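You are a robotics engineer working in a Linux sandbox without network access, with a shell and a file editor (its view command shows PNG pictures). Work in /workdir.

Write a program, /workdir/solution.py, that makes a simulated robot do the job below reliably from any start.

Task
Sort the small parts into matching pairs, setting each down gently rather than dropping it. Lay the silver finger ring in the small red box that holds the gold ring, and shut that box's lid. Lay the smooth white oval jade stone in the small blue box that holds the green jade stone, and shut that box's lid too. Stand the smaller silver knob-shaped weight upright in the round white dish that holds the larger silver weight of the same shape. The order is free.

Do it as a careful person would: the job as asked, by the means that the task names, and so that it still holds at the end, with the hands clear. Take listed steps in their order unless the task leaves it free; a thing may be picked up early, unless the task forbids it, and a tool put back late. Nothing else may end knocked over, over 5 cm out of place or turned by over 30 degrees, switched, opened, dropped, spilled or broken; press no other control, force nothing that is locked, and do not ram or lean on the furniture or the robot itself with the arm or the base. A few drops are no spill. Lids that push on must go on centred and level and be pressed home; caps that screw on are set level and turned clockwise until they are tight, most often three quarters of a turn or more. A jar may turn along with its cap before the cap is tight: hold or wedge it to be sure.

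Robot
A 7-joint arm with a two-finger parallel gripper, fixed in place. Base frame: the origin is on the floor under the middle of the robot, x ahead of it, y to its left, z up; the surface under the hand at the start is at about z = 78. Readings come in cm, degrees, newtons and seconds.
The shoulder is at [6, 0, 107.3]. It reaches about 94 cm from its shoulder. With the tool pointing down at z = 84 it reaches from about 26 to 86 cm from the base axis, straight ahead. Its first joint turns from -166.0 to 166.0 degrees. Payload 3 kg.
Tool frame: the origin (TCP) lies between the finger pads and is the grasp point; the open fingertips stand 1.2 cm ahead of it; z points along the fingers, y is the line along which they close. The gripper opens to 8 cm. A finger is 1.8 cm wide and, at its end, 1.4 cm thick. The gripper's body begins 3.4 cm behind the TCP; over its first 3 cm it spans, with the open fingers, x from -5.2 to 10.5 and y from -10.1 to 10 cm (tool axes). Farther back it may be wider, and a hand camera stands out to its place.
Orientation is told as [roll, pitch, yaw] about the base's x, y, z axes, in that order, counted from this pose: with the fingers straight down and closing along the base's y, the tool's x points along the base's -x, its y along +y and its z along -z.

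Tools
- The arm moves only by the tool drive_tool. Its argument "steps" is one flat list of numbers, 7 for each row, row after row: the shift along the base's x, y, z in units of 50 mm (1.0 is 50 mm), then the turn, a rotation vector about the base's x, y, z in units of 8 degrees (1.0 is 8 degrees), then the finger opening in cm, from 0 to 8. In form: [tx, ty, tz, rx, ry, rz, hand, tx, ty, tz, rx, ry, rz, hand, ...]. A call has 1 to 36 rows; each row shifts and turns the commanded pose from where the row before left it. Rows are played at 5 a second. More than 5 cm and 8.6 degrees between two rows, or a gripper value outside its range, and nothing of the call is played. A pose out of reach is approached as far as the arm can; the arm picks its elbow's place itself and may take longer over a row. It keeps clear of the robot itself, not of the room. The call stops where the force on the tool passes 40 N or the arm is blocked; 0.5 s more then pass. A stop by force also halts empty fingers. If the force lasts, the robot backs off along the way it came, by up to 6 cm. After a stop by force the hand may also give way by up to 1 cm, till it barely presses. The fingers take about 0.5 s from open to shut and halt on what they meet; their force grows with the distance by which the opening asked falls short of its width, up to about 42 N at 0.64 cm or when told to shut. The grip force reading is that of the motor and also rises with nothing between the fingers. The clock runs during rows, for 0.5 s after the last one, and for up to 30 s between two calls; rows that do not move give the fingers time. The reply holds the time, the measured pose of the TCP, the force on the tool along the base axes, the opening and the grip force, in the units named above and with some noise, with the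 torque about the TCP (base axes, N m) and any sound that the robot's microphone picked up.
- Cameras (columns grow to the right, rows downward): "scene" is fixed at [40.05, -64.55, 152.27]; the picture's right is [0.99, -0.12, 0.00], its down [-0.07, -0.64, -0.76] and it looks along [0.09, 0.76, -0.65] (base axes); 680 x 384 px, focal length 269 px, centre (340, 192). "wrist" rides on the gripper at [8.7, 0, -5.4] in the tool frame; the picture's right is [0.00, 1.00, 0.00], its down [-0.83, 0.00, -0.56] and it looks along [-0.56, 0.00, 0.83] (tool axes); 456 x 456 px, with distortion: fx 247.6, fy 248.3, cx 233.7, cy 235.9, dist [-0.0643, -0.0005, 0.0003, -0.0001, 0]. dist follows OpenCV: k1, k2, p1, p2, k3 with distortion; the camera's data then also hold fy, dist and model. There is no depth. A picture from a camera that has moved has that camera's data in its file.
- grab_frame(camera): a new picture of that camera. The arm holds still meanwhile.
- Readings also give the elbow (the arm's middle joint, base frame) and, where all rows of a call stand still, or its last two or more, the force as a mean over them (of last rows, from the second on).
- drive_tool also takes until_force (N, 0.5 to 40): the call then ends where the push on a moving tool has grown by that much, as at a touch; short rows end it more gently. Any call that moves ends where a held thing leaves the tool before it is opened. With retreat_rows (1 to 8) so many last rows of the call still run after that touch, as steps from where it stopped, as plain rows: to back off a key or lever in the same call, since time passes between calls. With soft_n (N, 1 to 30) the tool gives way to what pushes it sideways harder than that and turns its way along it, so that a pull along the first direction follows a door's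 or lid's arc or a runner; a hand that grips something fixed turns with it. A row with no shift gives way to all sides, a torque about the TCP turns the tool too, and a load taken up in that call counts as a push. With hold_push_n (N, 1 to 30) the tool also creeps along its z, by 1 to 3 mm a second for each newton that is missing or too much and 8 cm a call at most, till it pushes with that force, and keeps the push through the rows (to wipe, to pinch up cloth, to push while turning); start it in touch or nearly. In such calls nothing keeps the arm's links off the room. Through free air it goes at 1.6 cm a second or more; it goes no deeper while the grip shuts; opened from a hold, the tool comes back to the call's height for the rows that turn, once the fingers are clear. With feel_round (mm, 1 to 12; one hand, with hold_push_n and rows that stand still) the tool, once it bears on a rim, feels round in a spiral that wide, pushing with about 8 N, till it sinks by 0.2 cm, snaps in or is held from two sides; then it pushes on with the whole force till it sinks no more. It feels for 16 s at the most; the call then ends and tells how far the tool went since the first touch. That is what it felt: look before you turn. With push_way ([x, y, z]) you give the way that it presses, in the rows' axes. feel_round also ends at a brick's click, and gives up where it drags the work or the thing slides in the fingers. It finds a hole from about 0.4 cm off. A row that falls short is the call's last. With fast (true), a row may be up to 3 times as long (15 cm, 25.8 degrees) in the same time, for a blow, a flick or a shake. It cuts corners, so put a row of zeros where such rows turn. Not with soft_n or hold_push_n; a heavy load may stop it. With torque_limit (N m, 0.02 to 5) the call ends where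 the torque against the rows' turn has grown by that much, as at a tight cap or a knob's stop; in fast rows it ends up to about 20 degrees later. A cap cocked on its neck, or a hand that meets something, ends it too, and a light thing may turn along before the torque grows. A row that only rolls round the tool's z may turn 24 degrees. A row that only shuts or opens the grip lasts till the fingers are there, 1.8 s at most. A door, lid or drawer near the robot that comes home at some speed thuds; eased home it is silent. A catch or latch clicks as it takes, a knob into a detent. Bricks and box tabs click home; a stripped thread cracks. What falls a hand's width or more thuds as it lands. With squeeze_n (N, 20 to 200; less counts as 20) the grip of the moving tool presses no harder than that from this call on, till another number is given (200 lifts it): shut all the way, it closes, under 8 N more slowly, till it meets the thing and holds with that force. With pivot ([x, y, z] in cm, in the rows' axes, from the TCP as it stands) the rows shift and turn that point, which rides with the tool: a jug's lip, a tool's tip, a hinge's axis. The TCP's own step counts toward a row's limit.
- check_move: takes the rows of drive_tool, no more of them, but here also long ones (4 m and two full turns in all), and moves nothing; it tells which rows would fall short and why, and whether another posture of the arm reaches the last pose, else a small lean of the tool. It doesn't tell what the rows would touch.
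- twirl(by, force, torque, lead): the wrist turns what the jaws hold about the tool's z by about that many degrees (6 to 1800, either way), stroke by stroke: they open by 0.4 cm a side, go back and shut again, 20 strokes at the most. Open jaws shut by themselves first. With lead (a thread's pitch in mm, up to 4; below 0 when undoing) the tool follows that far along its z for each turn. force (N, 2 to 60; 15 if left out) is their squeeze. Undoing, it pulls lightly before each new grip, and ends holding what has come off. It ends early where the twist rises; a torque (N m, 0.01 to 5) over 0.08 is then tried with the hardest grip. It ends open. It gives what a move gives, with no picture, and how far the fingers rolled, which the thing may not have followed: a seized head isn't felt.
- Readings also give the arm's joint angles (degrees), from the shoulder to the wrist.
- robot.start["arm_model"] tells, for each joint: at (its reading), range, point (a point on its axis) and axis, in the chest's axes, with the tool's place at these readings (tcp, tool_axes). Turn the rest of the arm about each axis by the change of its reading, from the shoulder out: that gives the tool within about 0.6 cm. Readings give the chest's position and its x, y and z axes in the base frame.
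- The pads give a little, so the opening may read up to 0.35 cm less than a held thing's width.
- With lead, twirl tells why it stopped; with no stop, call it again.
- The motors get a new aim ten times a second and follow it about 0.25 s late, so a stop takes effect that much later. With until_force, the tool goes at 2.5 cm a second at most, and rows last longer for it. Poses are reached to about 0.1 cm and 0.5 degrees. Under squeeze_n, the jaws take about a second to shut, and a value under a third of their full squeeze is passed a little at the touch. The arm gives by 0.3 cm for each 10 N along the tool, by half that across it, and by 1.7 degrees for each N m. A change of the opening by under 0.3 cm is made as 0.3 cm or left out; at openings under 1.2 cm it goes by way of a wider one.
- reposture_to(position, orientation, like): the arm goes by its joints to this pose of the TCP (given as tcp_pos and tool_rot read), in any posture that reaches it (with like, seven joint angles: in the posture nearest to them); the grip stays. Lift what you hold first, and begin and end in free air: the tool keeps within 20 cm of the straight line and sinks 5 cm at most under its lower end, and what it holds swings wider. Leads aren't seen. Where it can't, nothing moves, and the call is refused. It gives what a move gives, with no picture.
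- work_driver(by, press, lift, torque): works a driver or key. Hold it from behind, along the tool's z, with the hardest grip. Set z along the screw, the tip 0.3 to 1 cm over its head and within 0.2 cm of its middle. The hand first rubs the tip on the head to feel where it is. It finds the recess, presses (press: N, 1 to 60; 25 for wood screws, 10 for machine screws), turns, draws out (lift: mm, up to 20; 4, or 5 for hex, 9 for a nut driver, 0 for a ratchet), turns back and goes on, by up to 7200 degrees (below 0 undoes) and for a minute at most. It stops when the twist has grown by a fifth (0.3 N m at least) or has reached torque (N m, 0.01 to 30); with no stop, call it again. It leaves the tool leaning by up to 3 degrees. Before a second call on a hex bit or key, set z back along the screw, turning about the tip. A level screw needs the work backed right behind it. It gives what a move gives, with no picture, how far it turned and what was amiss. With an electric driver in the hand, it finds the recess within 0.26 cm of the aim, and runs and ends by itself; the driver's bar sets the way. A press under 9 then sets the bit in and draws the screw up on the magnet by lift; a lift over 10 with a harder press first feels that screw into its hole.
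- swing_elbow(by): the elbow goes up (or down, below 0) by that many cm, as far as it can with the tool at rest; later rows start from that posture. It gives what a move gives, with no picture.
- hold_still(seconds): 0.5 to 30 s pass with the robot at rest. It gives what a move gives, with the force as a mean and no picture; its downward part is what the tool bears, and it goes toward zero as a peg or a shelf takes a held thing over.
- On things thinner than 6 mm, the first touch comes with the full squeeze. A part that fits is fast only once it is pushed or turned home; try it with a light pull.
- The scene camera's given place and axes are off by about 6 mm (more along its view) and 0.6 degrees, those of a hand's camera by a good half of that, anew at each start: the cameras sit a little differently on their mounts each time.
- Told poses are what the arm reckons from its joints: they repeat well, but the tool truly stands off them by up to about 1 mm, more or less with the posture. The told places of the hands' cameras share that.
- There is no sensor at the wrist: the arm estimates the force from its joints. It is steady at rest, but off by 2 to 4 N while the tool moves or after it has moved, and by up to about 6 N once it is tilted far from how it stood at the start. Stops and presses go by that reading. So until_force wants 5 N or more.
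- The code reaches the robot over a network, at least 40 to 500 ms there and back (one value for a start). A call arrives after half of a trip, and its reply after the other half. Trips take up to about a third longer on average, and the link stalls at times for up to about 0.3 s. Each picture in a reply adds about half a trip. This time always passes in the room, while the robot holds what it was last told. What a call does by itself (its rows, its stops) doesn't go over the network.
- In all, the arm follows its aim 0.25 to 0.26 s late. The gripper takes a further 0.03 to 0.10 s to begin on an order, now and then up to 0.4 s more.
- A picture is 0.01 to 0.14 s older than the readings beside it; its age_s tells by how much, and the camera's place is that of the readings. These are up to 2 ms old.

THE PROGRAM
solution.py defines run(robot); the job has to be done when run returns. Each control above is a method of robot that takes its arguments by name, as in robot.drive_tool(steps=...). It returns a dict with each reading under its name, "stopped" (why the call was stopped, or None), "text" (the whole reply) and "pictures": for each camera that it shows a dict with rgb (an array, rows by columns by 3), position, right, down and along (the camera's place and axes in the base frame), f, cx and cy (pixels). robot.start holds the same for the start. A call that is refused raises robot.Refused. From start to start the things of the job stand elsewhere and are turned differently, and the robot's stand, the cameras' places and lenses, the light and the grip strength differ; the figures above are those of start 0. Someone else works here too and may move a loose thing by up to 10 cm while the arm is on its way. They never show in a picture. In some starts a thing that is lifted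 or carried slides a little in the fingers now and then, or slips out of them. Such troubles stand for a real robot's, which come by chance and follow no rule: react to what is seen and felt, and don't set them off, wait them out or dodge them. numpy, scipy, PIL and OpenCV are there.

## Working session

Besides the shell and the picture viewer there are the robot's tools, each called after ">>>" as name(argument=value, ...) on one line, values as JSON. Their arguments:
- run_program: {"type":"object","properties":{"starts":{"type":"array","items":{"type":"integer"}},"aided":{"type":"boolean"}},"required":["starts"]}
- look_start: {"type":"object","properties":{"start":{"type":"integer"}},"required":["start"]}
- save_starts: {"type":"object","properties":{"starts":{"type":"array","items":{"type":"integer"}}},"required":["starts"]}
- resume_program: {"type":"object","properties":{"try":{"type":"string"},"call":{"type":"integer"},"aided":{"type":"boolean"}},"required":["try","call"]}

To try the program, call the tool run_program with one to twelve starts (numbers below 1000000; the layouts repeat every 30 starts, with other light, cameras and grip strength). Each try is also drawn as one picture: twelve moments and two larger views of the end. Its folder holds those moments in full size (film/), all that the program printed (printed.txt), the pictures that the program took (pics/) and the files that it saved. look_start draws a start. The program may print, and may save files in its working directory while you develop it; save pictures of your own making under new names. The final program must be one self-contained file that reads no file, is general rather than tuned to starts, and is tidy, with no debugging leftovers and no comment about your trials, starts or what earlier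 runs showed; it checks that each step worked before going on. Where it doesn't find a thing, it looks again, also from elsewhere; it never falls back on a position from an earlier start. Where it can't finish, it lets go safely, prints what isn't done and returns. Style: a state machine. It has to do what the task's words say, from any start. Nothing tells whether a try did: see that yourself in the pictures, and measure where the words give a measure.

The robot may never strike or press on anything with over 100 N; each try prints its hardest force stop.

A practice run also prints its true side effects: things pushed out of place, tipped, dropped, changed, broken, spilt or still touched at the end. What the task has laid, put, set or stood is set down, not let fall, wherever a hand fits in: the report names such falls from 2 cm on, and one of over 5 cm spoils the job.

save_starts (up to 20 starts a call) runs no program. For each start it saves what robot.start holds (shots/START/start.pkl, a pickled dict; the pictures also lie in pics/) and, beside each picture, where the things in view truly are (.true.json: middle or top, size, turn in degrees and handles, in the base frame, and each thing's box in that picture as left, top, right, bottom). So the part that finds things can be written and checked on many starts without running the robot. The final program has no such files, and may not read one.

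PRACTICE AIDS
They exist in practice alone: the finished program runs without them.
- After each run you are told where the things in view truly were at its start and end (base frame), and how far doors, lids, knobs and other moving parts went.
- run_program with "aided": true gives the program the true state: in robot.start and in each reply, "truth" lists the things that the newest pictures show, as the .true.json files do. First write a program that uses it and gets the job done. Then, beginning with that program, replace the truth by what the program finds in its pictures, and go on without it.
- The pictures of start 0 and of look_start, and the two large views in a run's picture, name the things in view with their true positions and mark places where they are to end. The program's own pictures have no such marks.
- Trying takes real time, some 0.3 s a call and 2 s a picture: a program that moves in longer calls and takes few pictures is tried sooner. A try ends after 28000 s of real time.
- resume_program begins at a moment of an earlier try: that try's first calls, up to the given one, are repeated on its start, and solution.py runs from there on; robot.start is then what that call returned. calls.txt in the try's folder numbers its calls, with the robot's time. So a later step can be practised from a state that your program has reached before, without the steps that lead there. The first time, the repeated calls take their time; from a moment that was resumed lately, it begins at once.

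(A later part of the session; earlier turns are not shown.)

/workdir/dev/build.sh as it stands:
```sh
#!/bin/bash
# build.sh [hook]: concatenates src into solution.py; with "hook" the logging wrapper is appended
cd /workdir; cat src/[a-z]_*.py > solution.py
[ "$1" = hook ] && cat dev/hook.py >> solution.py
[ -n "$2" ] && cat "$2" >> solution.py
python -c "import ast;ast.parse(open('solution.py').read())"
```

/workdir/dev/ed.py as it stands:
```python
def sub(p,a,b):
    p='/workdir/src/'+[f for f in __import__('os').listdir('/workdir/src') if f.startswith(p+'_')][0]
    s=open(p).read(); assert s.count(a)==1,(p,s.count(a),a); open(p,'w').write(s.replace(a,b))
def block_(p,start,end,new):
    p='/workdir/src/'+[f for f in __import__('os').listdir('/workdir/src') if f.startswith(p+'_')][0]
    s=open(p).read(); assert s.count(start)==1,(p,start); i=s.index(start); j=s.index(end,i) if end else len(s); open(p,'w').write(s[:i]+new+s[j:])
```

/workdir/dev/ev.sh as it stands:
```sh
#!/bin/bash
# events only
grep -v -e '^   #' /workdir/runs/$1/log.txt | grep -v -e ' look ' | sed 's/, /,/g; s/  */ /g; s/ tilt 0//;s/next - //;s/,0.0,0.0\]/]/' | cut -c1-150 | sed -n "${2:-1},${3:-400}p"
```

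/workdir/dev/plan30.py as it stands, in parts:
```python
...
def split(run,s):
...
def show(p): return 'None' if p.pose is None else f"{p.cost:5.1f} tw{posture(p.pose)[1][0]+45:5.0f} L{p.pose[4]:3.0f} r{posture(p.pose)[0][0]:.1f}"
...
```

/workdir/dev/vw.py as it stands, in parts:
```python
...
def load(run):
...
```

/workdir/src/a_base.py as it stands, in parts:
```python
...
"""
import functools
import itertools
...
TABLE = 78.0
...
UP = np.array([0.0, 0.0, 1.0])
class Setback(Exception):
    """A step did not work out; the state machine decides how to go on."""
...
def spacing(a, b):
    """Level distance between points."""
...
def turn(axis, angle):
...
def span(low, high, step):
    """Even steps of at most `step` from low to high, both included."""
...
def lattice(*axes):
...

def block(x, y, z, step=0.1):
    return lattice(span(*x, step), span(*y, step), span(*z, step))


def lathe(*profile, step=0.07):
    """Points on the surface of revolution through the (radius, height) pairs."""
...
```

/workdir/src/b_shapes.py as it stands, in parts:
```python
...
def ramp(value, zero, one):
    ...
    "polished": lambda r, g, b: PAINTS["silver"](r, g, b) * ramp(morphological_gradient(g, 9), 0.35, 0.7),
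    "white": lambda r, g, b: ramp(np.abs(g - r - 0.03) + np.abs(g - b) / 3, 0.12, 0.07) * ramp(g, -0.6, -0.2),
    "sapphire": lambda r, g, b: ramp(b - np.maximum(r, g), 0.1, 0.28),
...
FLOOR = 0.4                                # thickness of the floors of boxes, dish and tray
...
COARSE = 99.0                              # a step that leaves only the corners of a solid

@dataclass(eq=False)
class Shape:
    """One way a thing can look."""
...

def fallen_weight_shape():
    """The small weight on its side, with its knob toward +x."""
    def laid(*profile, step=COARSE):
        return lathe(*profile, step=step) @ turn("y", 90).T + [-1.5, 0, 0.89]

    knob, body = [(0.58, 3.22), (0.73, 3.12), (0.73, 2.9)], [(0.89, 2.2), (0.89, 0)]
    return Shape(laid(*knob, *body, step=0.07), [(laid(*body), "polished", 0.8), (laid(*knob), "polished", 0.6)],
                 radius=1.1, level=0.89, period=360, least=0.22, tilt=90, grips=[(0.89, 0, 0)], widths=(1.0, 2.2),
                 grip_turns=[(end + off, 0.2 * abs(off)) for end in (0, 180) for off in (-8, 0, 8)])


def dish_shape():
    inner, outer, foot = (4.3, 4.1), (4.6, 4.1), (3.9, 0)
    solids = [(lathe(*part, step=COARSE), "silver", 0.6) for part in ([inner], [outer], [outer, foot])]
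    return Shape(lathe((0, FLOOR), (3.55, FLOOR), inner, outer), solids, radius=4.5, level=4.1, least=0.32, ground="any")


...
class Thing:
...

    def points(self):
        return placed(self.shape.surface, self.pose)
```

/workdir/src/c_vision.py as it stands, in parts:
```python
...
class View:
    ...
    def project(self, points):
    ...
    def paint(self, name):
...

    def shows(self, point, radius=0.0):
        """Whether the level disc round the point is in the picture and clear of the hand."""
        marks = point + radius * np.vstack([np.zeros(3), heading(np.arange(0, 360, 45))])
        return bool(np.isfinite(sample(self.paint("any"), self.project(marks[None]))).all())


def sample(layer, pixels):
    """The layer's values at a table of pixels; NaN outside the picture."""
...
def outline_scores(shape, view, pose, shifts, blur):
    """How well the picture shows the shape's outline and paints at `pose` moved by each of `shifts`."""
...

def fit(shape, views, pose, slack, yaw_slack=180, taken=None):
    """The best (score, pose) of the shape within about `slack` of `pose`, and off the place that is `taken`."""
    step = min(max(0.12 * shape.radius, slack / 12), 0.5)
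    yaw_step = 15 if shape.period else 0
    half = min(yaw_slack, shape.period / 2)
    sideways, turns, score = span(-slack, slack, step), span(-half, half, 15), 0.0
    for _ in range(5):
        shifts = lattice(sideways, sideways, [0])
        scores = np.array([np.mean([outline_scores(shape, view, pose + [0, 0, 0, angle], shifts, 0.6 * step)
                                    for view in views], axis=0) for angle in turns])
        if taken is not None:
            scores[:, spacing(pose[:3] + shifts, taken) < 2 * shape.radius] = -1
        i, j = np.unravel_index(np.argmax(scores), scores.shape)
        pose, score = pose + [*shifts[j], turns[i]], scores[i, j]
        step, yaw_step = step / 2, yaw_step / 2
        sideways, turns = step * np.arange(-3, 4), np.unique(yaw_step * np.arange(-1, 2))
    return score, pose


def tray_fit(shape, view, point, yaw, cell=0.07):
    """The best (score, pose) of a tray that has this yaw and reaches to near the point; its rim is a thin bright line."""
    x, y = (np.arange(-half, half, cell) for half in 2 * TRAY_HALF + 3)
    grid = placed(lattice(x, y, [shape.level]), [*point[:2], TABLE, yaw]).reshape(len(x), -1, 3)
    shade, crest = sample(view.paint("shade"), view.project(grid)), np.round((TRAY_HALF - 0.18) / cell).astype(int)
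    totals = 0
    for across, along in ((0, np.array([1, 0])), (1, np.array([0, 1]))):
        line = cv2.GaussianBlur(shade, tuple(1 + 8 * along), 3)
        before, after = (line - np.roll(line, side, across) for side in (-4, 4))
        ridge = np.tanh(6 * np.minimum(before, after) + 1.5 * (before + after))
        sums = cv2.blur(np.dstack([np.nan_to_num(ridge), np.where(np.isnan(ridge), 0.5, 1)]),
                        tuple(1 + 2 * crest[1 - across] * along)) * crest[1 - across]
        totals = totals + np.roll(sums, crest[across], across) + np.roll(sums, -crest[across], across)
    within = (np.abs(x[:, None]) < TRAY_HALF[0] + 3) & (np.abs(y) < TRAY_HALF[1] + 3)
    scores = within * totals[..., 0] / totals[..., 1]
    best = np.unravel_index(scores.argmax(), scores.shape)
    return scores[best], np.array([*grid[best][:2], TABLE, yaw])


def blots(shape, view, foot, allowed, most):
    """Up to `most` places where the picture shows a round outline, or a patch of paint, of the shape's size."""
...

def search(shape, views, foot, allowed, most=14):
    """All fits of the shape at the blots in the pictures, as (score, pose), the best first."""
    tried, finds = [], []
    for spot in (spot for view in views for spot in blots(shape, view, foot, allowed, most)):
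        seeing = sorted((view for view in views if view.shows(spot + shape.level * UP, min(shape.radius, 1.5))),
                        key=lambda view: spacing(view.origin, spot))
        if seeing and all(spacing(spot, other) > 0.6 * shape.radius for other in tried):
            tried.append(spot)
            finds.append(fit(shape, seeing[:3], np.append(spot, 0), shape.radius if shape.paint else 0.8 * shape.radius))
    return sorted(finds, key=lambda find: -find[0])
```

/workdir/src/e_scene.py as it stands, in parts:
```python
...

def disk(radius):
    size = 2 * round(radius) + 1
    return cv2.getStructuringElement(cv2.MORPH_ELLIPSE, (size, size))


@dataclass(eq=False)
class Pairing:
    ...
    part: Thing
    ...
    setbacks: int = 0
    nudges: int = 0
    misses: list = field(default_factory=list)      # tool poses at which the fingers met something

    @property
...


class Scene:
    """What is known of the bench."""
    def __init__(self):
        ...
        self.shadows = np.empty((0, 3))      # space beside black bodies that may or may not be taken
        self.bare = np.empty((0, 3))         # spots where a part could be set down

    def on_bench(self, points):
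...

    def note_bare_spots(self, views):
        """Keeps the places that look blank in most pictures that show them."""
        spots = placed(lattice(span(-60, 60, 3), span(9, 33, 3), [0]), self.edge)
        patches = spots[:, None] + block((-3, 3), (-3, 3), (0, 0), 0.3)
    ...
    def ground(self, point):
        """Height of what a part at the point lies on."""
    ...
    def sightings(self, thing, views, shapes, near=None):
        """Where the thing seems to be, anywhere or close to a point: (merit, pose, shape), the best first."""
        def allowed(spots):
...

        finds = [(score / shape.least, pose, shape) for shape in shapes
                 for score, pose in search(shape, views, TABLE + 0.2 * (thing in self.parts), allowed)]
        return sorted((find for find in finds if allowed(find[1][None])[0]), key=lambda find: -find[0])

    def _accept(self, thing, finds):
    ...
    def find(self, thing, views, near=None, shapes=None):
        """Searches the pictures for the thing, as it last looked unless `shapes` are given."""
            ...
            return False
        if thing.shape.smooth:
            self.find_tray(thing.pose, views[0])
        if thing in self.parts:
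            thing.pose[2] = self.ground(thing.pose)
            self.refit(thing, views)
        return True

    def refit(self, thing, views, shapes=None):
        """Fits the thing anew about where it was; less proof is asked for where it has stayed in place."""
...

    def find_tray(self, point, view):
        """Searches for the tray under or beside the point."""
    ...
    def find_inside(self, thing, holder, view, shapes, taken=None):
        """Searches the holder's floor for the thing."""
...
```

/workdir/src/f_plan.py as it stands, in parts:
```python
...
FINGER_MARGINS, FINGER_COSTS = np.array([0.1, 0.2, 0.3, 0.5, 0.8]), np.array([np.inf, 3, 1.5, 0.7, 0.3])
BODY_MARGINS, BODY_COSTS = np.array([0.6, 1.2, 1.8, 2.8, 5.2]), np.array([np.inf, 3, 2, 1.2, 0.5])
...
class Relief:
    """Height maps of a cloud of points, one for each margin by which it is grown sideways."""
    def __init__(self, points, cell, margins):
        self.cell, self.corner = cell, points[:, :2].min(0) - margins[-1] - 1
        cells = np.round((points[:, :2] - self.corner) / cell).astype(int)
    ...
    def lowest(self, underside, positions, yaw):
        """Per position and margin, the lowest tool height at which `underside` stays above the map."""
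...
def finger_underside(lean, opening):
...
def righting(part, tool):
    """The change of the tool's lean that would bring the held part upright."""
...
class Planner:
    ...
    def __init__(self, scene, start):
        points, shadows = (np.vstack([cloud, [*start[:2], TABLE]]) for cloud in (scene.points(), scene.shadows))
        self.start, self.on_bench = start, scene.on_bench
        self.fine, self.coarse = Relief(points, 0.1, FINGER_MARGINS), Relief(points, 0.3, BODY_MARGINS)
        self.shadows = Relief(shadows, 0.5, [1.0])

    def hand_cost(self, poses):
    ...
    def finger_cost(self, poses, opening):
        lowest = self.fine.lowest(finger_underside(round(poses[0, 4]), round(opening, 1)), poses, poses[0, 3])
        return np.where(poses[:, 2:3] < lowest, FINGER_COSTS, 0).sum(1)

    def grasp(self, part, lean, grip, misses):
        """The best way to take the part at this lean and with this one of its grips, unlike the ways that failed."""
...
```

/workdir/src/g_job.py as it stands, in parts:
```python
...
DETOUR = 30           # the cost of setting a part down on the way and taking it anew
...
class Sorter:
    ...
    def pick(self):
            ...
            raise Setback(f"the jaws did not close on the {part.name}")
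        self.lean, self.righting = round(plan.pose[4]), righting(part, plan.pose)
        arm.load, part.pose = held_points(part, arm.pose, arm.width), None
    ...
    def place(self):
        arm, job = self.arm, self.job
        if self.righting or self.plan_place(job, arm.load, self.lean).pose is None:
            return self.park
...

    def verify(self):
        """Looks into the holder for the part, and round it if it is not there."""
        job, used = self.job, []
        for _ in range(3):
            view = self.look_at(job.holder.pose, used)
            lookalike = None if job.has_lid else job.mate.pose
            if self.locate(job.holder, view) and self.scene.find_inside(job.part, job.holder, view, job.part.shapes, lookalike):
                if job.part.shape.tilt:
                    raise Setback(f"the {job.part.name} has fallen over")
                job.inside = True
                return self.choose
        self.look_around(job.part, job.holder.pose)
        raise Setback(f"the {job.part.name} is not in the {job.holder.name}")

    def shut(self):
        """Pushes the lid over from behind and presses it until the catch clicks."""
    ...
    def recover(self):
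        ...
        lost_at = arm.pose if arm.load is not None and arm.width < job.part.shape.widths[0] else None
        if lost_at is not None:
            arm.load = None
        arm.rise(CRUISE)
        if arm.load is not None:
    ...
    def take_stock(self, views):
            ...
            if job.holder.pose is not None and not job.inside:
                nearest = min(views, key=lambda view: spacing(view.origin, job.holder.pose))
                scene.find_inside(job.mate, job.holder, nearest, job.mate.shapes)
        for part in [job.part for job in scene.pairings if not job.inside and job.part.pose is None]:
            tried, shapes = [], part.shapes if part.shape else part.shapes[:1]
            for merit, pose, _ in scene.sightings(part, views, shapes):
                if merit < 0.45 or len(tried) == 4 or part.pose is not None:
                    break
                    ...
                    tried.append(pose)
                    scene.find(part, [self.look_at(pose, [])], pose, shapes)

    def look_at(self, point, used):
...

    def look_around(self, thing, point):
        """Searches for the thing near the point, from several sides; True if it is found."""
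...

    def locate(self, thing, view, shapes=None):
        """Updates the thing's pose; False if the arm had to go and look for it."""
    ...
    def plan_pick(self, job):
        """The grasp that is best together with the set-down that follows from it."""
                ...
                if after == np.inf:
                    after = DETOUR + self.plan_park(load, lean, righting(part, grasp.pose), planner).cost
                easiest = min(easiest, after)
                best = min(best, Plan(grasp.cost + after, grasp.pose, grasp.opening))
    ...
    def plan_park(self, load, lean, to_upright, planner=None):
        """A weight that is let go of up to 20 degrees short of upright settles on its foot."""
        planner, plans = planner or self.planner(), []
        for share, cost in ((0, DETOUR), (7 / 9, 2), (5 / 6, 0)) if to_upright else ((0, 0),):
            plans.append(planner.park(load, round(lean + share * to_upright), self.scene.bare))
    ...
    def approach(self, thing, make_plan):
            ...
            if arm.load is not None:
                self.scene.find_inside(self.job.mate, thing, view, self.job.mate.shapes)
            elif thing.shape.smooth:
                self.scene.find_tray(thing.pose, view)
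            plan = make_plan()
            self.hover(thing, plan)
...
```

```bash
cd /workdir && python - <<'E'
exec(open('dev/ed.py').read())
sub('a','import functools','import copy\nimport functools')
sub('a','''def block(x''','''def disk(radius):
    size = 2 * round(radius) + 1
    return cv2.getStructuringElement(cv2.MORPH_ELLIPSE, (size, size))


def block(x''')
block_('e','def disk(radius)','@dataclass(eq=False)','')
sub('b','''    "white": lambda''','''    "glint": lambda r, g, b: ramp(morphological_gradient(g, 9), 0.25, 0.6) * ramp(np.ptp([r, g, b], axis=0), 0.9, 0.4)
    * ramp(maximum_filter(g, 9), -0.6, -0.2),
    "litter": lambda r, g, b: np.maximum(ramp(np.ptp([r, g, b], axis=0), 0.12, 0.28), ramp(g, -0.8, -1.2)),
    "white": lambda''')
block_('b','def fallen_weight_shape','def dish_shape','''def fallen_weight_shape():
    """The small weight on its side, with its knob toward +x; mirrored light runs along it in streaks."""
    def laid(*profile, step=COARSE):
        return lathe(*profile, step=step) @ turn("y", 90).T + [-1.5, 0, 0.89]

    knob, body = [(0.45, 3.18), (0.7, 3.0), (0.7, 2.85), (0.45, 2.7)], [(0.87, 2.1), (0.87, 0)]
    solids = [(laid((radius, 0.2), (radius, 1.9)), "glint", 1) for radius in (0.2, 0.5)]
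    solids += [(laid(*part), "glint", 0.6) for part in (body, knob)]
    return Shape(laid(*knob, *body, step=0.07), solids, radius=1.1, level=0.89, paint="glint", period=360, least=0.12,
                 tilt=90, grips=[(0.89, 0, 0)], widths=(1.0, 3.6), grip_turns=[(0, 0), (180, 0), (90, 3), (270, 3)])


''')
sub('c','''    def shows(self''','''    def without(self, things):
        """A copy of the picture with these things masked out."""
        covered, other = np.zeros(self.clear.shape, np.uint8), copy.copy(self)
        for thing in things:
            if thing.pose is not None and self.axes[:, 2] @ (thing.pose[:3] - self.origin) > 8:
                cv2.fillConvexPoly(covered, cv2.convexHull(self.project(thing.points()).astype(np.int32)), 1)
        other.clear, other.layers = self.clear & (cv2.dilate(covered, disk(2)) == 0), {}
        return other

    def shows(self''')
block_('c','def fit(shape','def tray_fit','''def fit(shape, views, pose, slack, yaw_slack=180):
    """The best (score, pose) of the shape within about `slack` of `pose`; of several pictures, two must bear it out."""
    step = min(max(0.12 * shape.radius, slack / 12), 0.5)
    yaw_step = 15 if shape.period else 0
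    half = min(yaw_slack, shape.period / 2)
    sideways, turns, score = span(-slack, slack, step), span(-half, half, 15), 0.0
    for _ in range(5):
        shifts = lattice(sideways, sideways, [0])
        scores = np.array([[outline_scores(shape, view, pose + [0, 0, 0, angle], shifts, 0.6 * step)
                            for angle in turns] for view in views])
        i, j = np.unravel_index(np.argmax(scores.mean(0)), scores.shape[1:])
        pose, score = pose + [*shifts[j], turns[i]], np.sort(scores[:, i, j])[-2:][0]
        step, yaw_step = step / 2, yaw_step / 2
        sideways, turns = step * np.arange(-3, 4), np.unique(yaw_step * np.arange(-1, 2))
    return score, pose


''')
block_('c','def search(shape',None,'''def nearest_views(shape, views, spot):
    """The three nearest of the pictures that would show the shape at the spot."""
    showing = [view for view in views if view.shows(spot[:3] + shape.level * UP, min(shape.radius, 1.5))]
    return sorted(showing, key=lambda view: spacing(view.origin, spot))[:3]


def search(shape, views, foot, allowed, most=14):
    """All fits of the shape at the blots that two of the pictures show, as (score, pose)."""
    tried, finds = [], []
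    for spot in (spot for view in views for spot in blots(shape, view, foot, allowed, most)):
        showing = nearest_views(shape, views, spot)
        if len(showing) > 1 and all(spacing(spot, other) > 0.6 * shape.radius for other in tried):
            tried.append(spot)
            finds.append(fit(shape, showing, np.append(spot, 0), shape.radius if shape.paint else 0.8 * shape.radius))
    return finds


''')
sub('e','''    nudges: int = 0
''','''    nudges: int = 0
    fell: bool = False                              # the part has slipped out from some height
''')
sub('e','''        self.bare = np.empty((0, 3))         # spots where a part could be set down
''','''        self.litter = np.empty((0, 3))       # small things round the part that was last looked at
        self.bare = np.empty((0, 3))         # spots where a part could be set down
        self.untouched = []                  # pictures from before anything was taken up
''')
sub('e','''    def note_bare_spots(self, views):
        """Keeps the places that look blank in most pictures that show them."""
''','''    def note_surroundings(self, part, view):
        """Keeps the tray round a stone, and whatever is coloured or dark next to the part."""
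        if part.shape.smooth:
            fits = [tray_fit(self.tray.shapes[0], view, part.pose, self.edge[3] + off) for off in span(-6, 6, 1)]
            self._accept(self.tray, [(score / shape.least, pose, shape) for score, pose in fits for shape in self.tray.shapes])
        view = view.without([part, *self.holders])
        spots = block((-6, 6), (-6, 6), (0.5, 0.5)).reshape(121, 121, 3) + part.pose[:3]
        patches = (sample(view.paint("litter"), view.project(spots)) > 0.5).astype(np.uint8)
        self.litter = spots[cv2.morphologyEx(patches, cv2.MORPH_OPEN, disk(3)) > 0] + 0.7 * UP

    def note_bare_spots(self, views):
        """Keeps the pictures, and the places that look blank in most of those that show them."""
        self.untouched = views
''')
sub('e','''        finds = [(score / shape.least, pose, shape) for shape in shapes
                 for score, pose in search(shape, views, TABLE + 0.2 * (thing in self.parts), allowed)]
        return sorted((find for find in finds if allowed(find[1][None])[0]), key=lambda find: -find[0])
''','''        def is_new(score, pose, shape):
            before = nearest_views(shape, self.untouched, pose)
            return score > shape.least and (not before or fit(shape, before, pose, 0.4, 0)[0] < 0.3 * score)

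        is_part = thing in self.parts
        finds = [(score / shape.least, pose, shape) for shape in shapes
                 for score, pose in search(shape, views, TABLE + 0.2 * is_part, allowed)
                 if allowed(pose[None])[0] and (not (is_part and shape.tilt) or is_new(score, pose, shape))]
        return sorted(finds, key=lambda find: -find[0])
''')
sub('e','''        if thing.shape.smooth:
            self.find_tray(thing.pose, views[0])
        if thing in self.parts:
            thing.pose[2] = self.ground(thing.pose)
            self.refit(thing, views)
''','''        if thing in self.parts:
            views = nearest_views(thing.shape, views, thing.pose) or views
            self.note_surroundings(thing, views[0])
            thing.pose[2] = self.ground(thing.pose)
            self.refit(thing, views)
''')
block_('e','    def find_tray(',None,'''    def find_inside(self, thing, holder, view):
        """Searches the holder's floor for the thing."""
        finds = []
        for shape in thing.shapes:
            shape = replace(shape, ground=holder.shape.paint or "any", tint=shape.tint * (thing not in self.parts), least=0.18)
            score, pose = fit(shape, [view], holder.pose + [0, 0, FLOOR, 0], 2.3)
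            finds.append((score / shape.least, pose, shape))
        return self._accept(thing, finds)


''')
sub('f','''        points, shadows = (np.vstack([cloud, [*start[:2], TABLE]]) for cloud in (scene.points(), scene.shadows))
        self.start, self.on_bench = start, scene.on_bench
        self.fine, self.coarse = Relief(points, 0.1, FINGER_MARGINS), Relief(points, 0.3, BODY_MARGINS)
        self.shadows = Relief(shadows, 0.5, [1.0])
''','''        points = scene.points()
        self.start, self.on_bench = start, scene.on_bench
        self.fine, self.coarse = Relief(points, 0.1, FINGER_MARGINS), Relief(points, 0.3, BODY_MARGINS)
        self.shadows, self.litter = Relief(scene.shadows, 0.5, [1.0]), Relief(scene.litter, 0.1, [0.1, 0.4])
''')
sub('f','''        self.cell, self.corner = cell,''','''        points = points if len(points) else TABLE * UP[None]
        self.cell, self.corner = cell,''')
sub('f','''        lowest = self.fine.lowest(finger_underside(round(poses[0, 4]), round(opening, 1)), poses, poses[0, 3])
        return np.where(poses[:, 2:3] < lowest, FINGER_COSTS, 0).sum(1)
''','''        hand = finger_underside(round(poses[0, 4]), round(opening, 1))
        tight, littered = (poses[:, 2:3] < relief.lowest(hand, poses, poses[0, 3]) for relief in (self.fine, self.litter))
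        return np.where(tight, FINGER_COSTS, 0).sum(1) + littered @ [12, 3]
''')
sub('g','''        if self.righting or self.plan_place''','''        if job.part.shape.tilt or self.plan_place''')
sub('g','''        self.lean, self.righting = round''','''        job.inside = job.fell = False
        self.lean, self.righting = round''')
block_('g','    def verify(self):','    def shut(self)','''    def verify(self):
        """Looks into the holder for the part, and round it if it is not there; one that fell in is laid anew."""
        job, used = self.job, []
        for _ in range(3):
            view = self.look_at(job.holder.pose, used)
            if self.locate(job.holder, view) and self.holds_part(view):
                if job.part.shape.tilt:
                    raise Setback(f"the {job.part.name} has fallen over")
                job.inside = True
                return self.pick if job.fell and self.plan_pick(job).cost < DETOUR else self.choose
        self.look_around(job.part, job.holder.pose)
        raise Setback(f"the {job.part.name} is not in the {job.holder.name}")

''')
sub('g','''        if lost_at is not None:
            arm.load = None
''','''        if lost_at is not None:
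            arm.load, job.fell = None, lost_at[2] > TABLE + 5
''')
sub('g','''                nearest = min(views, key=lambda view: spacing(view.origin, job.holder.pose))
                scene.find_inside(job.mate, job.holder, nearest, job.mate.shapes)
''','''                scene.find_inside(job.mate, job.holder, min(views, key=lambda v: spacing(v.origin, job.holder.pose)))
''')
sub('g','''                if merit < 0.45 or''','''                if merit < 0.35 or''')
sub('g','''                    scene.find(part, [self.look_at(pose, [])], pose, shapes)
''','''                    self.look_around(part, pose, 3 if merit > 0.8 else 2)
''')
sub('g','''            tried, shapes = [], part.shapes if part.shape else part.shapes[:1]
            for merit, pose, _ in scene.sightings(part, views, shapes):''','''            tried = []
            for merit, pose, _ in scene.sightings(part, views, part.looks()):''')
sub('b','''    def points(self):''','''    def looks(self):
        """Until it has been found, a thing is taken to be as expected."""
        return self.shapes if self.shape else self.shapes[:1]

    def points(self):''')
block_('g','    def look_around(self','    def locate(self','''    def look_around(self, thing, point, most=4):
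        """Searches for the thing near the point, from two or more sides; True if it is found."""
        thing.pose, used = None, []
        views = [self.look_at(point, used)]
        while thing.pose is None and len(views) < most:
            views.append(self.look_at(point, used))
            self.scene.find(thing, views, point, thing.looks() if thing in self.scene.parts or len(views) == most else None)
        return thing.pose is not None

    def find_mate(self, view):
        """Finds the holder's first occupant, from other sides too if the picture does not show it."""
        job, used = self.job, [view.origin]
        while not self.scene.find_inside(job.mate, job.holder, view) and len(used) < 3:
            view = self.look_at(job.holder.pose, used)

    def holds_part(self, view):
        """Whether the picture shows the part in its holder; the two weights look alike, so both must show."""
        job, scene = self.job, self.scene
        paired = scene.find_inside(job.mate, job.holder, view)
        if job.has_lid:
            return scene.find_inside(job.part, job.holder, view)
        return paired and scene.find_inside(job.part, job.holder, view.without([job.mate]))

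''')
sub('g','''                self.scene.find_inside(self.job.mate, thing, view, self.job.mate.shapes)
            elif thing.shape.smooth:
                self.scene.find_tray(thing.pose, view)
''','''                self.find_mate(view)
            elif thing is self.job.part:
                self.scene.note_surroundings(thing, view)
''')
sub('g','''                    after = DETOUR + self.plan_park(load, lean, righting(part, grasp.pose), planner).cost
''','''                    after = self.plan_park(load, lean, righting(part, grasp.pose), planner).cost
''')
sub('g','''((0, DETOUR), (7 / 9, 2), (5 / 6, 0)) if to_upright else ((0, 0),):''','''((0, DETOUR), (7 / 9, 2), (5 / 6, 0))[:3 if to_upright else 1]:''')
E
dev/build.sh hook; grep -h 'find large weight' runs/02[56]*/log.txt | awk '{print $4,$5}' | sort | uniq -c | tr '\n' ';'
cat > dev/t37.py <<'E'
import sys; sys.path.insert(0,'dev')
from vw import *
# survey sightings with the two-view score
N={'white jade':'jade','silver ring':'ring','small weight':'weight','red box':'red','blue box':'blue','white dish':'dish'}
for run in sorted(sum((glob.glob('runs/'+a+'*/log.pkl') for a in sys.argv[1:]),[])):
    d=load(run.split('/')[1]); S=Scene(); S.edge=d['edge']; T={}
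    sv=[e for e in d['views'] if e['state']=='survey']
    for e in sv: T.update(e['truth'])
    front=[e['v'] for e in sv[3:] if abs(e['pose'][4]-10)<1 and e['pose'][2]>97]; above=[e['v'] for e in sv[3:] if abs(e['pose'][4]+15)<1 and e['pose'][2]>97]
    out=[]
    for t in S.holders+S.parts:
        F=S.sightings(t,front if t in S.holders else front+above,t.shapes[:1]); k=N[t.name]
        tr=[f for f in F if spacing(f[1],T[k])<1]; fa=[f for f in F if spacing(f[1],T[k])>2]
        out.append(f"{k} {tr[0][0] if tr else 0:.2f}/{fa[0][0] if fa else 0:.2f}")
        if t in S.holders: t.pose,t.shape=T[k],t.shapes[0]
    print(run[5:16],len(front),len(above),*out,flush=True)
E
(python dev/t37.py 025 > /tmp/p1.txt 2>&1 & python dev/t37.py 026 019 > /tmp/p2.txt 2>&1; wait); echo; cat /tmp/p1.txt /tmp/p2.txt
```

```text
      1 NO 0.14;      1 NO 0.17;      1 NO 0.19;      1 OK 0.19;      3 OK 0.22;      2 OK 0.25;      2 OK 0.27;      1 OK 0.28;      2 OK 0.3;      1 OK 0.32;      2 OK 0.35;      1 OK 0.37;
025_start34 8 6 blue 2.08/0.74 red 2.70/0.73 dish 1.29/0.85 jade 0.73/0.70 ring 1.72/0.48 weight 1.00/0.50
025_start41 8 4 blue 2.23/1.09 red 2.24/0.12 dish 1.62/0.74 jade 0.68/0.75 ring 1.76/0.43 weight 1.71/0.52
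025_start43 8 4 blue 2.13/1.11 red 2.32/0.13 dish 1.62/0.86 jade 1.05/0.85 ring 1.20/0.50 weight 1.77/0.53
025_start44 9 6 blue 2.65/1.39 red 2.77/0.61 dish 1.72/0.76 jade 1.26/0.78 ring 1.60/0.43 weight 0.93/0.87
025_start50 8 6 blue 2.24/0.92 red 2.68/0.09 dish 1.57/0.90 jade 1.22/0.58 ring 1.57/0.44 weight 1.38/0.70
025_start60 8 4 blue 2.51/1.28 red 2.48/0.16 dish 1.62/0.81 jade 1.30/0.69 ring 1.93/0.41 weight 2.01/0.40
019_start21 8 5 blue 2.51/1.40 red 2.53/0.14 dish 1.58/0.85 jade 1.18/0.63 ring 1.69/0.42 weight 2.18/0.46
019_start30 8 4 blue 2.34/1.30 red 2.28/0.17 dish 1.66/0.81 jade 1.27/0.89 ring 1.98/0.40 weight 1.60/0.70
019_start42 9 6 blue 2.19/0.98 red 1.99/0.09 dish 1.70/0.91 jade 1.22/0.94 ring 1.64/0.57 weight 1.32/0.83
026_start61 8 7 blue 2.47/1.15 red 2.39/0.18 dish 1.68/0.88 jade 1.13/0.49 ring 1.75/0.42 weight 1.42/0.69
026_start62 8 5 blue 2.08/1.18 red 1.51/0.19 dish 1.63/0.73 jade 1.30/0.85 ring 1.07/0.57 weight 1.30/0.77
026_start65 8 6 blue 2.20/1.02 red 2.21/0.12 dish 1.71/0.73 jade 1.29/0.51 ring 1.49/0.39 weight 1.65/0.55
026_start66 8 6 blue 2.08/0.85 red 2.14/0.17 dish 1.43/0.97 jade 0.73/0.63 ring 1.46/0.60 weight 1.03/0.53
```

```bash
cd /workdir && dev/build.sh hook dev/x3.py && cat > dev/ev2.sh <<'E'
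#!/bin/bash
# condensed events
/workdir/dev/ev.sh $1 | awk '/== choose/{f=1} f' | grep -v -e 'still.*True' -e 'find tray' -e 'box OK' -e 'dish OK' -e 'green jade OK' -e 'gold ring OK' -e 'large weight OK' -e '== choose' -e '== recover' -e inhand | sed 's/ cpu [0-9]*//' | awk '/^ (plan|lying)/{if($1==p){l=$0;next}} {if(l)print l; l=""; p=$1; if($1=="plan"||$1=="lying"){l=$0}else print}' | uniq | cut -c1-125 | sed -n "${2:-1},${3:-400}p"
E
chmod +x dev/ev2.sh
```

```text
(no output)
```

>>> run_program(starts=[61,62,66,67], aided=true)

```text
start 61: the program ran to its end; ended at 1867 s after 851 calls; force stops 0; side effects: weight tipped; ticket was pushed out of place; stone was pushed out of place; stone was pushed out of place; stone was pushed out of place; stone was pushed out of place; picture: runs/027_start61/film.png
truly, at the start (base frame, cm): ring middle [37.1, 44.2, 78.4], turned 150.0 degrees; stone box middle [2.0, 52.6, 79.3], turned -139.0 degrees; red box lid middle [5.5, 48.6, 84.5], turned to 105.0 degrees (shut 0.0, open 105.0); jade stone middle [20.4, 76.3, 78.9], turned 148.0 degrees; stone box middle [37.0, 54.0, 79.3], turned 0.0 degrees; blue box lid middle [37.0, 59.3, 84.5], turned to 105.0 degrees (shut 0.0, open 105.0); test weight middle [27.9, 42.5, 79.6], turned -53.0 degrees; gel dish top [55.0, 54.0, 78.4], turned 0.0 degrees; test weight middle [53.5, 54.0, 80.4], turned 0.0 degrees; desiccant dish middle [55.0, 54.0, 80.0], turned 0.0 degrees; jade stone middle [36.0, 54.0, 78.9], turned 0.0 degrees
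truly, at the end (base frame, cm): stone box middle [2.0, 52.7, 79.3], turned -139.0 degrees; red box lid middle [1.7, 53.1, 81.4], turned to -0.0 degrees (shut 0.0, open 105.0); crumpled tissue middle [36.7, 84.1, 78.8]; tare button middle [37.5, 91.5, 82.4], slid to -0.0 (shut 0.0, open 0.2); reference mirror middle [45.0, 70.0, 79.0], turned 0.0 degrees; balance cover middle [32.0, 102.9, 88.5], turned to -0.0 degrees (shut 0.0, open 105.0); jade bangle middle [48.0, 85.2, 78.6], turned 0.0 degrees; lid middle [48.0, 96.0, 87.4], turned 0.0 degrees; balance middle [32.0, 100.0, 81.4], turned 0.0 degrees; loupe middle [53.1, 77.3, 78.8], turned 12.0 degrees; silica gel jar middle [48.0, 96.0, 82.9], turned 0.0 degrees; test ticket middle [7.5, 69.5, 78.0], turned -9.0 degrees; sorting tray middle [42.7, 54.4, 83.3], turned -99.0 degrees; jade bangle middle [57.5, 83.0, 78.6], turned 0.0 degrees; diamond tester middle [58.1, 70.5, 79.0], turned 0.0 degrees; label roll middle [48.0, 108.0, 80.2], turned 0.0 degrees
truly, parts that move: red box lid turns from 0 (shut) to 105 (open) degrees: 105 at the start, -0 to 105 on the way, -0 at the end; blue box lid turns from 0 (shut) to 105 (open) degrees: 105 at the start, 105 to 105 on the way, 105 at the end; focus knob turns from -90 (shut) to 180 (open) degrees: -0.8 at the start, -0.8 to -0.8 on the way, -0.8 at the end; microscope lamp switch turns from -12 (shut) to 12 (open) degrees: -12 at the start, -12 to -12 on the way, -12 at the end; diamond tester power button slides from 0 (shut) to 2 (open) mm: -0 at the start, -0 to -0 on the way, -0 at the end; tare button slides from 0 (shut) to 2 (open) mm: -0 at the start, -0 to -0 on the way, -0 at the end; balance cover turns from 0 (shut) to 105 (open) degrees: -0 at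 the start, -0 to -0 on the way, -0 at the end
place: test drop
place: test drop
place: test drop
place: the white jade has slipped out
verify: the blue box is gone
pick: the small weight is gone
seek: the small weight is not to be seen
seek: the blue box is not to be seen
seek: the small weight is not to be seen
seek: the blue box is not to be seen
seek: the small weight is not to be seen
seek: the arm fell short of its goal
seek: the small weight is not to be seen
seek: the blue box is not to be seen
seek: the small weight is not to be seen
seek: the blue box is not to be seen
seek: the small weight is not to be seen
Not done: the white jade is not in the blue box.
Not done: the blue box is not shut.
Not done: the small weight is not in the white dish.

start 62: the program ran to its end; ended at 1734 s after 640 calls; force stops 0; side effects: weight tipped; stone was dropped, not set down; weight was dropped, not set down; picture: runs/027_start62/film.png
truly, at the start (base frame, cm): ring middle [12.1, 36.6, 78.4], turned -103.0 degrees; stone box middle [29.1, 56.0, 79.3], turned 159.0 degrees; red box lid middle [27.2, 51.0, 84.5], turned to 105.0 degrees (shut 0.0, open 105.0); jade stone middle [25.4, 71.3, 78.9], turned 148.0 degrees; stone box middle [42.0, 49.0, 79.3], turned 0.0 degrees; blue box lid middle [42.0, 54.3, 84.5], turned to 105.0 degrees (shut 0.0, open 105.0); test weight middle [27.0, 43.0, 79.6], turned -90.0 degrees; gel dish top [60.0, 49.0, 78.4], turned 0.0 degrees; jade stone middle [41.0, 49.0, 78.9], turned 0.0 degrees; ring middle [30.3, 55.8, 78.8], turned 159.0 degrees; test weight middle [58.5, 49.0, 80.4], turned 0.0 degrees; desiccant dish middle [60.0, 49.0, 80.0], turned 0.0 degrees; ruby stone middle [36.4, 65.6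, 79.0], turned 54.0 degrees; amethyst stone middle [31.5, 65.9, 79.1], turned 7.0 degrees; turquoise stone middle [43.0, 66.2, 78.8], turned 101.0 degrees; reference mirror middle [50.0, 65.0, 79.0], turned 0.0 degrees
truly, at the end (base frame, cm): stone box middle [29.1, 56.0, 79.3], turned 159.0 degrees; red box lid middle [29.3, 56.5, 81.4], turned to -0.0 degrees (shut 0.0, open 105.0); jade stone middle [34.8, 60.8, 78.6], turned 169.0 degrees; stone box middle [42.0, 49.1, 79.3], turned 0.0 degrees; blue box lid middle [42.0, 54.4, 84.5], turned to 105.0 degrees (shut 0.0, open 105.0); test weight middle [41.1, 51.3, 79.3], turned -96.0 degrees; gel dish top [60.0, 49.0, 78.4], turned 0.0 degrees; sapphire stone middle [42.5, 71.3, 78.9], turned -71.0 degrees; quartz stone middle [37.4, 70.7, 79.0], turned -118.0 degrees; turquoise stone middle [43.0, 66.2, 78.8], turned 101.0 degrees; ruby stone middle [36.4, 65.6, 79.0], turned 54.0 degrees; sorting tray middle [34.0, 68.5, 78.6], turned 0.0 degrees; crumpled tissue middle [41.7, 79.1, 78.8]; reference mirror middle [50.0, 65.0, 79.0], turned 0.0 degrees; citrine stone middle [30.7, 70.8, 79.0], turned -165.0 degrees; amethyst stone middle [31.5, 66.0, 79.1], turned 7.0 degrees
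truly, parts that move: red box lid turns from 0 (shut) to 105 (open) degrees: 105 at the start, -0 to 105 on the way, -0 at the end; blue box lid turns from 0 (shut) to 105 (open) degrees: 105 at the start, 105 to 105 on the way, 105 at the end; focus knob turns from -90 (shut) to 180 (open) degrees: -0.8 at the start, -0.8 to -0.8 on the way, -0.8 at the end; microscope head slides from -6 (shut) to 12 (open) mm: -0 at the start, -0 to -0 on the way, -0 at the end; microscope lamp switch turns from -12 (shut) to 12 (open) degrees: -12 at the start, -12 to -12 on the way, -12 at the end; cabinet plus button slides from 0 (shut) to 2 (open) mm: -0 at the start, -0 to -0 on the way, -0 at the end; cabinet minus button slides from 0 (shut) to 2 (open) mm: -0 at the start, -0 to -0 on the way, -0 at the end; diamond tester power button slides from 0 (shut) to 2 (open) mm: -0 at the start, -0 to -0 on the way, -0 at the end
place: test drop
place: test drop
verify: the silver ring is not in the red box
place: test drop
verify: the small weight is not in the white dish
pick: there is no room for the hand at the white jade
pick: there is no room for the hand at the white jade
pick: there is no room for the hand at the white jade
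pick: there is no room for the hand at the white jade
pick: there is no room for the hand at the white jade
pick: there is no room for the hand at the white jade
pick: there is no room for the hand at the white jade
seek: the silver ring is not to be seen
seek: the small weight is not to be seen
seek: the small weight is not to be seen
seek: the small weight is not to be seen
seek: the small weight is not to be seen
seek: the small weight is not to be seen
seek: the small weight is not to be seen
Not done: the white jade is not in the blue box.
Not done: the blue box is not shut.
Not done: the small weight is not in the white dish.

start 66: the program ran to its end; ended at 670 s after 265 calls; force stops 0; side effects: weight tipped; weight was dropped, not set down; stone was dropped, not set down; ring was dropped, not set down; picture: runs/027_start66/film.png
truly, at the start (base frame, cm): stone box middle [22.2, 50.9, 79.3], turned -69.0 degrees; red box lid middle [27.1, 52.8, 84.5], turned to 105.0 degrees (shut 0.0, open 105.0); jade stone middle [30.4, 71.3, 78.9], turned 148.0 degrees; stone box middle [47.0, 49.0, 79.3], turned 0.0 degrees; blue box lid middle [47.0, 54.3, 84.5], turned to 105.0 degrees (shut 0.0, open 105.0); test weight middle [60.9, 60.8, 79.6], turned -73.0 degrees; gel dish top [65.0, 49.0, 78.4], turned 0.0 degrees
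truly, at the end (base frame, cm): stone box middle [22.2, 51.0, 79.3], turned -69.0 degrees; red box lid middle [21.8, 50.8, 81.4], turned to -0.0 degrees (shut 0.0, open 105.0); blue box lid middle [47.1, 48.6, 81.4], turned to 0.0 degrees (shut 0.0, open 105.0); test weight middle [65.1, 62.1, 78.9], turned -5.0 degrees; gel dish top [65.0, 49.0, 78.4], turned 0.0 degrees; ruby stone middle [41.4, 65.6, 79.0], turned 54.0 degrees; turquoise stone middle [48.0, 66.2, 78.8], turned 101.0 degrees; reference mirror middle [55.0, 65.0, 79.0], turned 0.0 degrees; amethyst stone middle [36.5, 65.9, 79.1], turned 7.0 degrees; sorting tray middle [39.0, 68.5, 78.6], turned 0.0 degrees; quartz stone middle [42.4, 70.7, 79.0], turned -118.0 degrees; sapphire stone middle [47.5, 71.3, 78.9], turned -71.0 degrees; test weight middle [63.5, 49.0, 80.4], turned 0.0 degrees; citrine stone middle [35.7, 70.8, 79.0], turned -165.0 degrees; diamond tester power button middle [63.0, 65.8, 80.1], slid to -0.0 (shut 0.0, open 0.2); desiccant dish middle [65.0, 49.0, 80.0], turned 0.0 degrees
truly, parts that move: red box lid turns from 0 (shut) to 105 (open) degrees: 105 at the start, -0 to 105 on the way, -0 at the end; blue box lid turns from 0 (shut) to 105 (open) degrees: 105 at the start, 0 to 105 on the way, 0 at the end; zoom knob turns from 0 (shut) to 180 (open) degrees: 0 at the start, 0 to 0 on the way, 0 at the end; focus knob turns from -90 (shut) to 180 (open) degrees: -0.8 at the start, -0.8 to -0.8 on the way, -0.8 at the end; microscope head slides from -6 (shut) to 12 (open) mm: -0 at the start, -0 to -0 on the way, -0 at the end; microscope lamp switch turns from -12 (shut) to 12 (open) degrees: -12 at the start, -12 to -12 on the way, -12 at the end; cabinet plus button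 slides from 0 (shut) to 2 (open) mm: -0 at the start, -0 to -0 on the way, -0 at the end; cabinet minus button slides from 0 (shut) to 2 (open) mm: -0 at the start, -0 to -0 on the way, -0 at the end
place: test drop
place: test drop
verify: the white jade is not in the blue box
place: test drop
pick: there is no room for the hand at the small weight
pick: there is no room for the hand at the small weight
pick: there is no room for the hand at the small weight
pick: there is no room for the hand at the small weight
pick: there is no room for the hand at the small weight
pick: there is no room for the hand at the small weight
pick: there is no room for the hand at the small weight
Not done: the small weight is not in the white dish.

start 67: the program ran to its end; ended at 901 s after 368 calls; force stops 0; side effects: weight was dropped, not set down; ring was dropped, not set down; stone was dropped, not set down; picture: runs/027_start67/film.png
truly, at the start (base frame, cm): ring middle [17.8, 50.0, 78.4], turned 95.0 degrees; stone box middle [13.9, 62.3, 79.3], turned 8.0 degrees; red box lid middle [13.1, 67.6, 84.5], turned to 105.0 degrees (shut 0.0, open 105.0); jade stone middle [25.4, 76.3, 78.9], turned 148.0 degrees; stone box middle [42.0, 54.0, 79.3], turned 0.0 degrees; blue box lid middle [42.0, 59.3, 84.5], turned to 105.0 degrees (shut 0.0, open 105.0); test weight middle [55.8, 43.8, 79.6], turned -153.0 degrees; gel dish top [60.0, 54.0, 78.4], turned 0.0 degrees; jade stone middle [41.0, 54.0, 78.9], turned 0.0 degrees; test weight middle [58.5, 54.0, 80.4], turned 0.0 degrees; desiccant dish middle [60.0, 54.0, 80.0], turned 0.0 degrees
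truly, at the end (base frame, cm): red box lid middle [14.0, 61.9, 81.4], turned to -0.0 degrees (shut 0.0, open 105.0); stone box middle [42.1, 54.1, 79.3], turned -1.0 degrees; blue box lid middle [42.1, 53.6, 81.4], turned to -0.0 degrees (shut 0.0, open 105.0); test weight middle [61.8, 55.8, 80.0], turned -117.0 degrees; gel dish top [60.0, 53.9, 78.4], turned -1.0 degrees; reference mirror middle [50.0, 70.0, 79.0], turned 0.0 degrees; turquoise stone middle [43.0, 71.2, 78.8], turned 101.0 degrees; sapphire stone middle [42.5, 76.3, 78.9], turned -71.0 degrees; diamond tester power button middle [58.0, 70.5, 80.1], slid to -0.0 (shut 0.0, open 0.2); loupe middle [58.1, 77.3, 78.8], turned 12.0 degrees; quartz stone middle [37.4, 75.7, 79.0], turned -118.0 degrees; ruby stone middle [36.4, 70.6, 79.0], turned 54.0 degrees; diamond tester middle [63.1, 70.5, 79.0], turned 0.0 degrees; crumpled tissue middle [41.7, 84.1, 78.8]; jade bangle middle [53.0, 85.2, 78.6], turned 0.0 degrees; sorting tray middle [34.0, 73.5, 78.6], turned 0.0 degrees
truly, parts that move: red box lid turns from 0 (shut) to 105 (open) degrees: 105 at the start, -0 to 105 on the way, -0 at the end; blue box lid turns from 0 (shut) to 105 (open) degrees: 105 at the start, -0 to 105 on the way, -0 at the end; focus knob turns from -90 (shut) to 180 (open) degrees: -0.8 at the start, -0.8 to -0.8 on the way, -0.8 at the end; microscope head slides from -6 (shut) to 12 (open) mm: -0 at the start, -0 to -0 on the way, -0 at the end; microscope lamp switch turns from -12 (shut) to 12 (open) degrees: -12 at the start, -12 to -12 on the way, -12 at the end; cabinet plus button slides from 0 (shut) to 2 (open) mm: -0 at the start, -0 to -0 on the way, -0 at the end; cabinet minus button slides from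 0 (shut) to 2 (open) mm: -0 at the start, -0 to -0 on the way, -0 at the end; cabinet drying button slides from 0 (shut) to 2 (open) mm: -0 at the start, -0 to -0 on the way, -0 at the end
place: test drop
place: test drop
verify: the small weight is not in the white dish
place: test drop
seek: the small weight is not to be seen
seek: the small weight is not to be seen
pick: there is no room for the hand at the small weight
pick: there is no room for the hand at the small weight
pick: there is no room for the hand at the small weight
pick: there is no room for the hand at the small weight
Not done: the small weight is not in the white dish.
```

```bash
cd /workdir && dev/ev2.sh 027_start61 1 75
```

```text
== pick silver ring
 plan 11.22 [37.12,44.06,79.42,60.0,-10.0] 4.0
 find silver ring OK 0.66 [37.03,43.94,78.0,150.0] err [0.05,-0.04]
 plan 11.13 [37.12,44.1,79.42,60.0,-10.0] 4.0
== place silver ring
 plan 11.36 [0.84,54.16,80.72,310.31,5.0] 0.0
 DROPPED at [2.89,61.88,93.0,80.74,-8.74]
!! SETBACK place test drop
 find silver ring OK 0.26 [1.76,59.05,78.2,135.94] next 0.02 err [-0.59,0.29,0.2,-31.06]
 find silver ring OK 0.24 [2.38,58.74,78.0,168.75] err [0.04,-0.01,0.0,1.75]
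== pick small weight
 plan 0.48 [27.95,42.47,80.43,230.0,0.0] 3.6
 find small weight OK 0.36 [27.88,42.4,78.0,0.0] err [-0.02,-0.1]
 plan 0.48 [27.88,42.4,80.43,230.0,0.0] 3.6
== place small weight
 plan 0.48 [56.2,53.99,80.94,187.5,0.0] 0.0
 DROPPED at [46.83,54.7,92.98,205.68,0.24]
!! SETBACK place test drop
 lying [45.4,54.0,78.9] -63.0 90
 find small weight OK 0.24 tilt 90 [45.53,53.93,78.2,-153.75] next 0.07 err [0.13,-0.07,0.4,-153.75]
 find small weight OK 0.32 tilt 90 [45.5,53.95,78.0,-152.81] err [0.1,-0.05,0.2,-152.81]
== pick white jade
 plan 12.0 [20.62,76.09,79.68,124.06,0.0] 2.7
 lying [45.4,54.0,78.9] -63.0 90
 find white jade OK 1.0 [20.54,76.27,78.4,-31.88] err [0.14,-0.03,0.0,0.12]
 plan 11.28 [20.79,76.12,79.68,118.12,0.0] 3.0
 lying [45.4,54.0,78.9] -63.0 90
== place white jade
 plan 7.43 [37.18,52.14,80.59,89.06,5.0] 0.0
 DROPPED at [30.59,61.67,93.0,101.05,2.93]
!! SETBACK place test drop
 lying [45.4,54.0,78.9] -63.0 90
 find white jade OK 0.5 [29.82,66.64,78.2,11.25] next 0.19 err [0.02,0.14,0.6,0.25]
 find white jade OK 0.67 [29.85,66.69,78.0,12.19] err [0.05,0.19,0.4,1.19]
== pick silver ring
 plan 11.3 [2.42,58.92,79.42,258.75,10.0] 4.0
 lying [45.4,54.0,78.9] -63.0 90
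 find silver ring OK 0.3 [1.76,58.98,78.0,135.94] err [-0.59,0.23,0.0,-31.06]
 plan 11.08 [1.9,59.39,79.42,249.94,10.0] 4.0
 lying [45.4,54.0,78.9] -63.0 90
== place silver ring
 plan 9.95 [1.29,53.96,80.74,310.31,10.0] 0.0
 lying [45.4,54.0,78.9] -63.0 90
 plan 10.17 [1.35,53.18,80.74,311.25,10.0] 0.0
 lying [45.4,54.0,78.9] -63.0 90
== verify silver ring
 lying [45.4,54.0,78.9] -63.0 90
 find silver ring OK 0.33 [1.35,52.86,78.4,-139.69] err [0.08,-0.06,0.2,-2.69]
== shut silver ring
 plan 1.59 [7.95,45.84,88.04,281.25,10.0] 0.0
 lying [45.4,54.0,78.9] -63.0 90
 plan 1.58 [7.92,45.84,88.04,281.25,10.0] 0.0
 lying [45.4,54.0,78.9] -63.0 90
== pick white jade
 plan 11.5 [29.54,66.85,79.47,177.19,-15.0] 3.8
 lying [45.4,54.0,78.9] -63.0 90
 find white jade OK 0.89 [29.71,66.63,78.0,14.06] err [-0.09,0.13,0.4,3.06]
 plan 15.18 [29.37,66.73,79.47,189.06,-15.0] 3.7
 lying [45.4,54.0,78.9] -63.0 90
== place white jade
 plan 7.32 [37.19,52.46,80.69,89.06,5.0] 0.0
 lying [45.4,54.0,78.9] -63.0 90
 plan 8.27 [37.04,52.25,80.64,89.06,5.0] 0.0
 lying [45.4,54.0,78.9] -63.0 90
 still blue box False 0.02 [0.65,0.29]
 plan 8.27 [37.04,52.25,80.64,89.06,5.0] 0.0
 lying [45.4,54.0,78.9] -63.0 90
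 plan 7.06 [37.21,52.43,80.71,90.0,5.0] 0.0
 lying [45.4,54.0,78.9] -63.0 90
 still blue box False 0.04 [0.65,-0.92]
!! SETBACK place the white jade has slipped out
 lying [45.4,54.0,78.9] -63.0 90
 find white jade NO 0.06 [45.85,48.32,78.2,46.88] next 0.05 err [10.65,-10.48,0.0,30.88]
 lying [45.4,54.0,78.9] -63.0 90
 find white jade NO 0.13 [39.56,43.94,78.2,23.44] next 0.12 err [4.36,-14.86,0.0,7.44]
```

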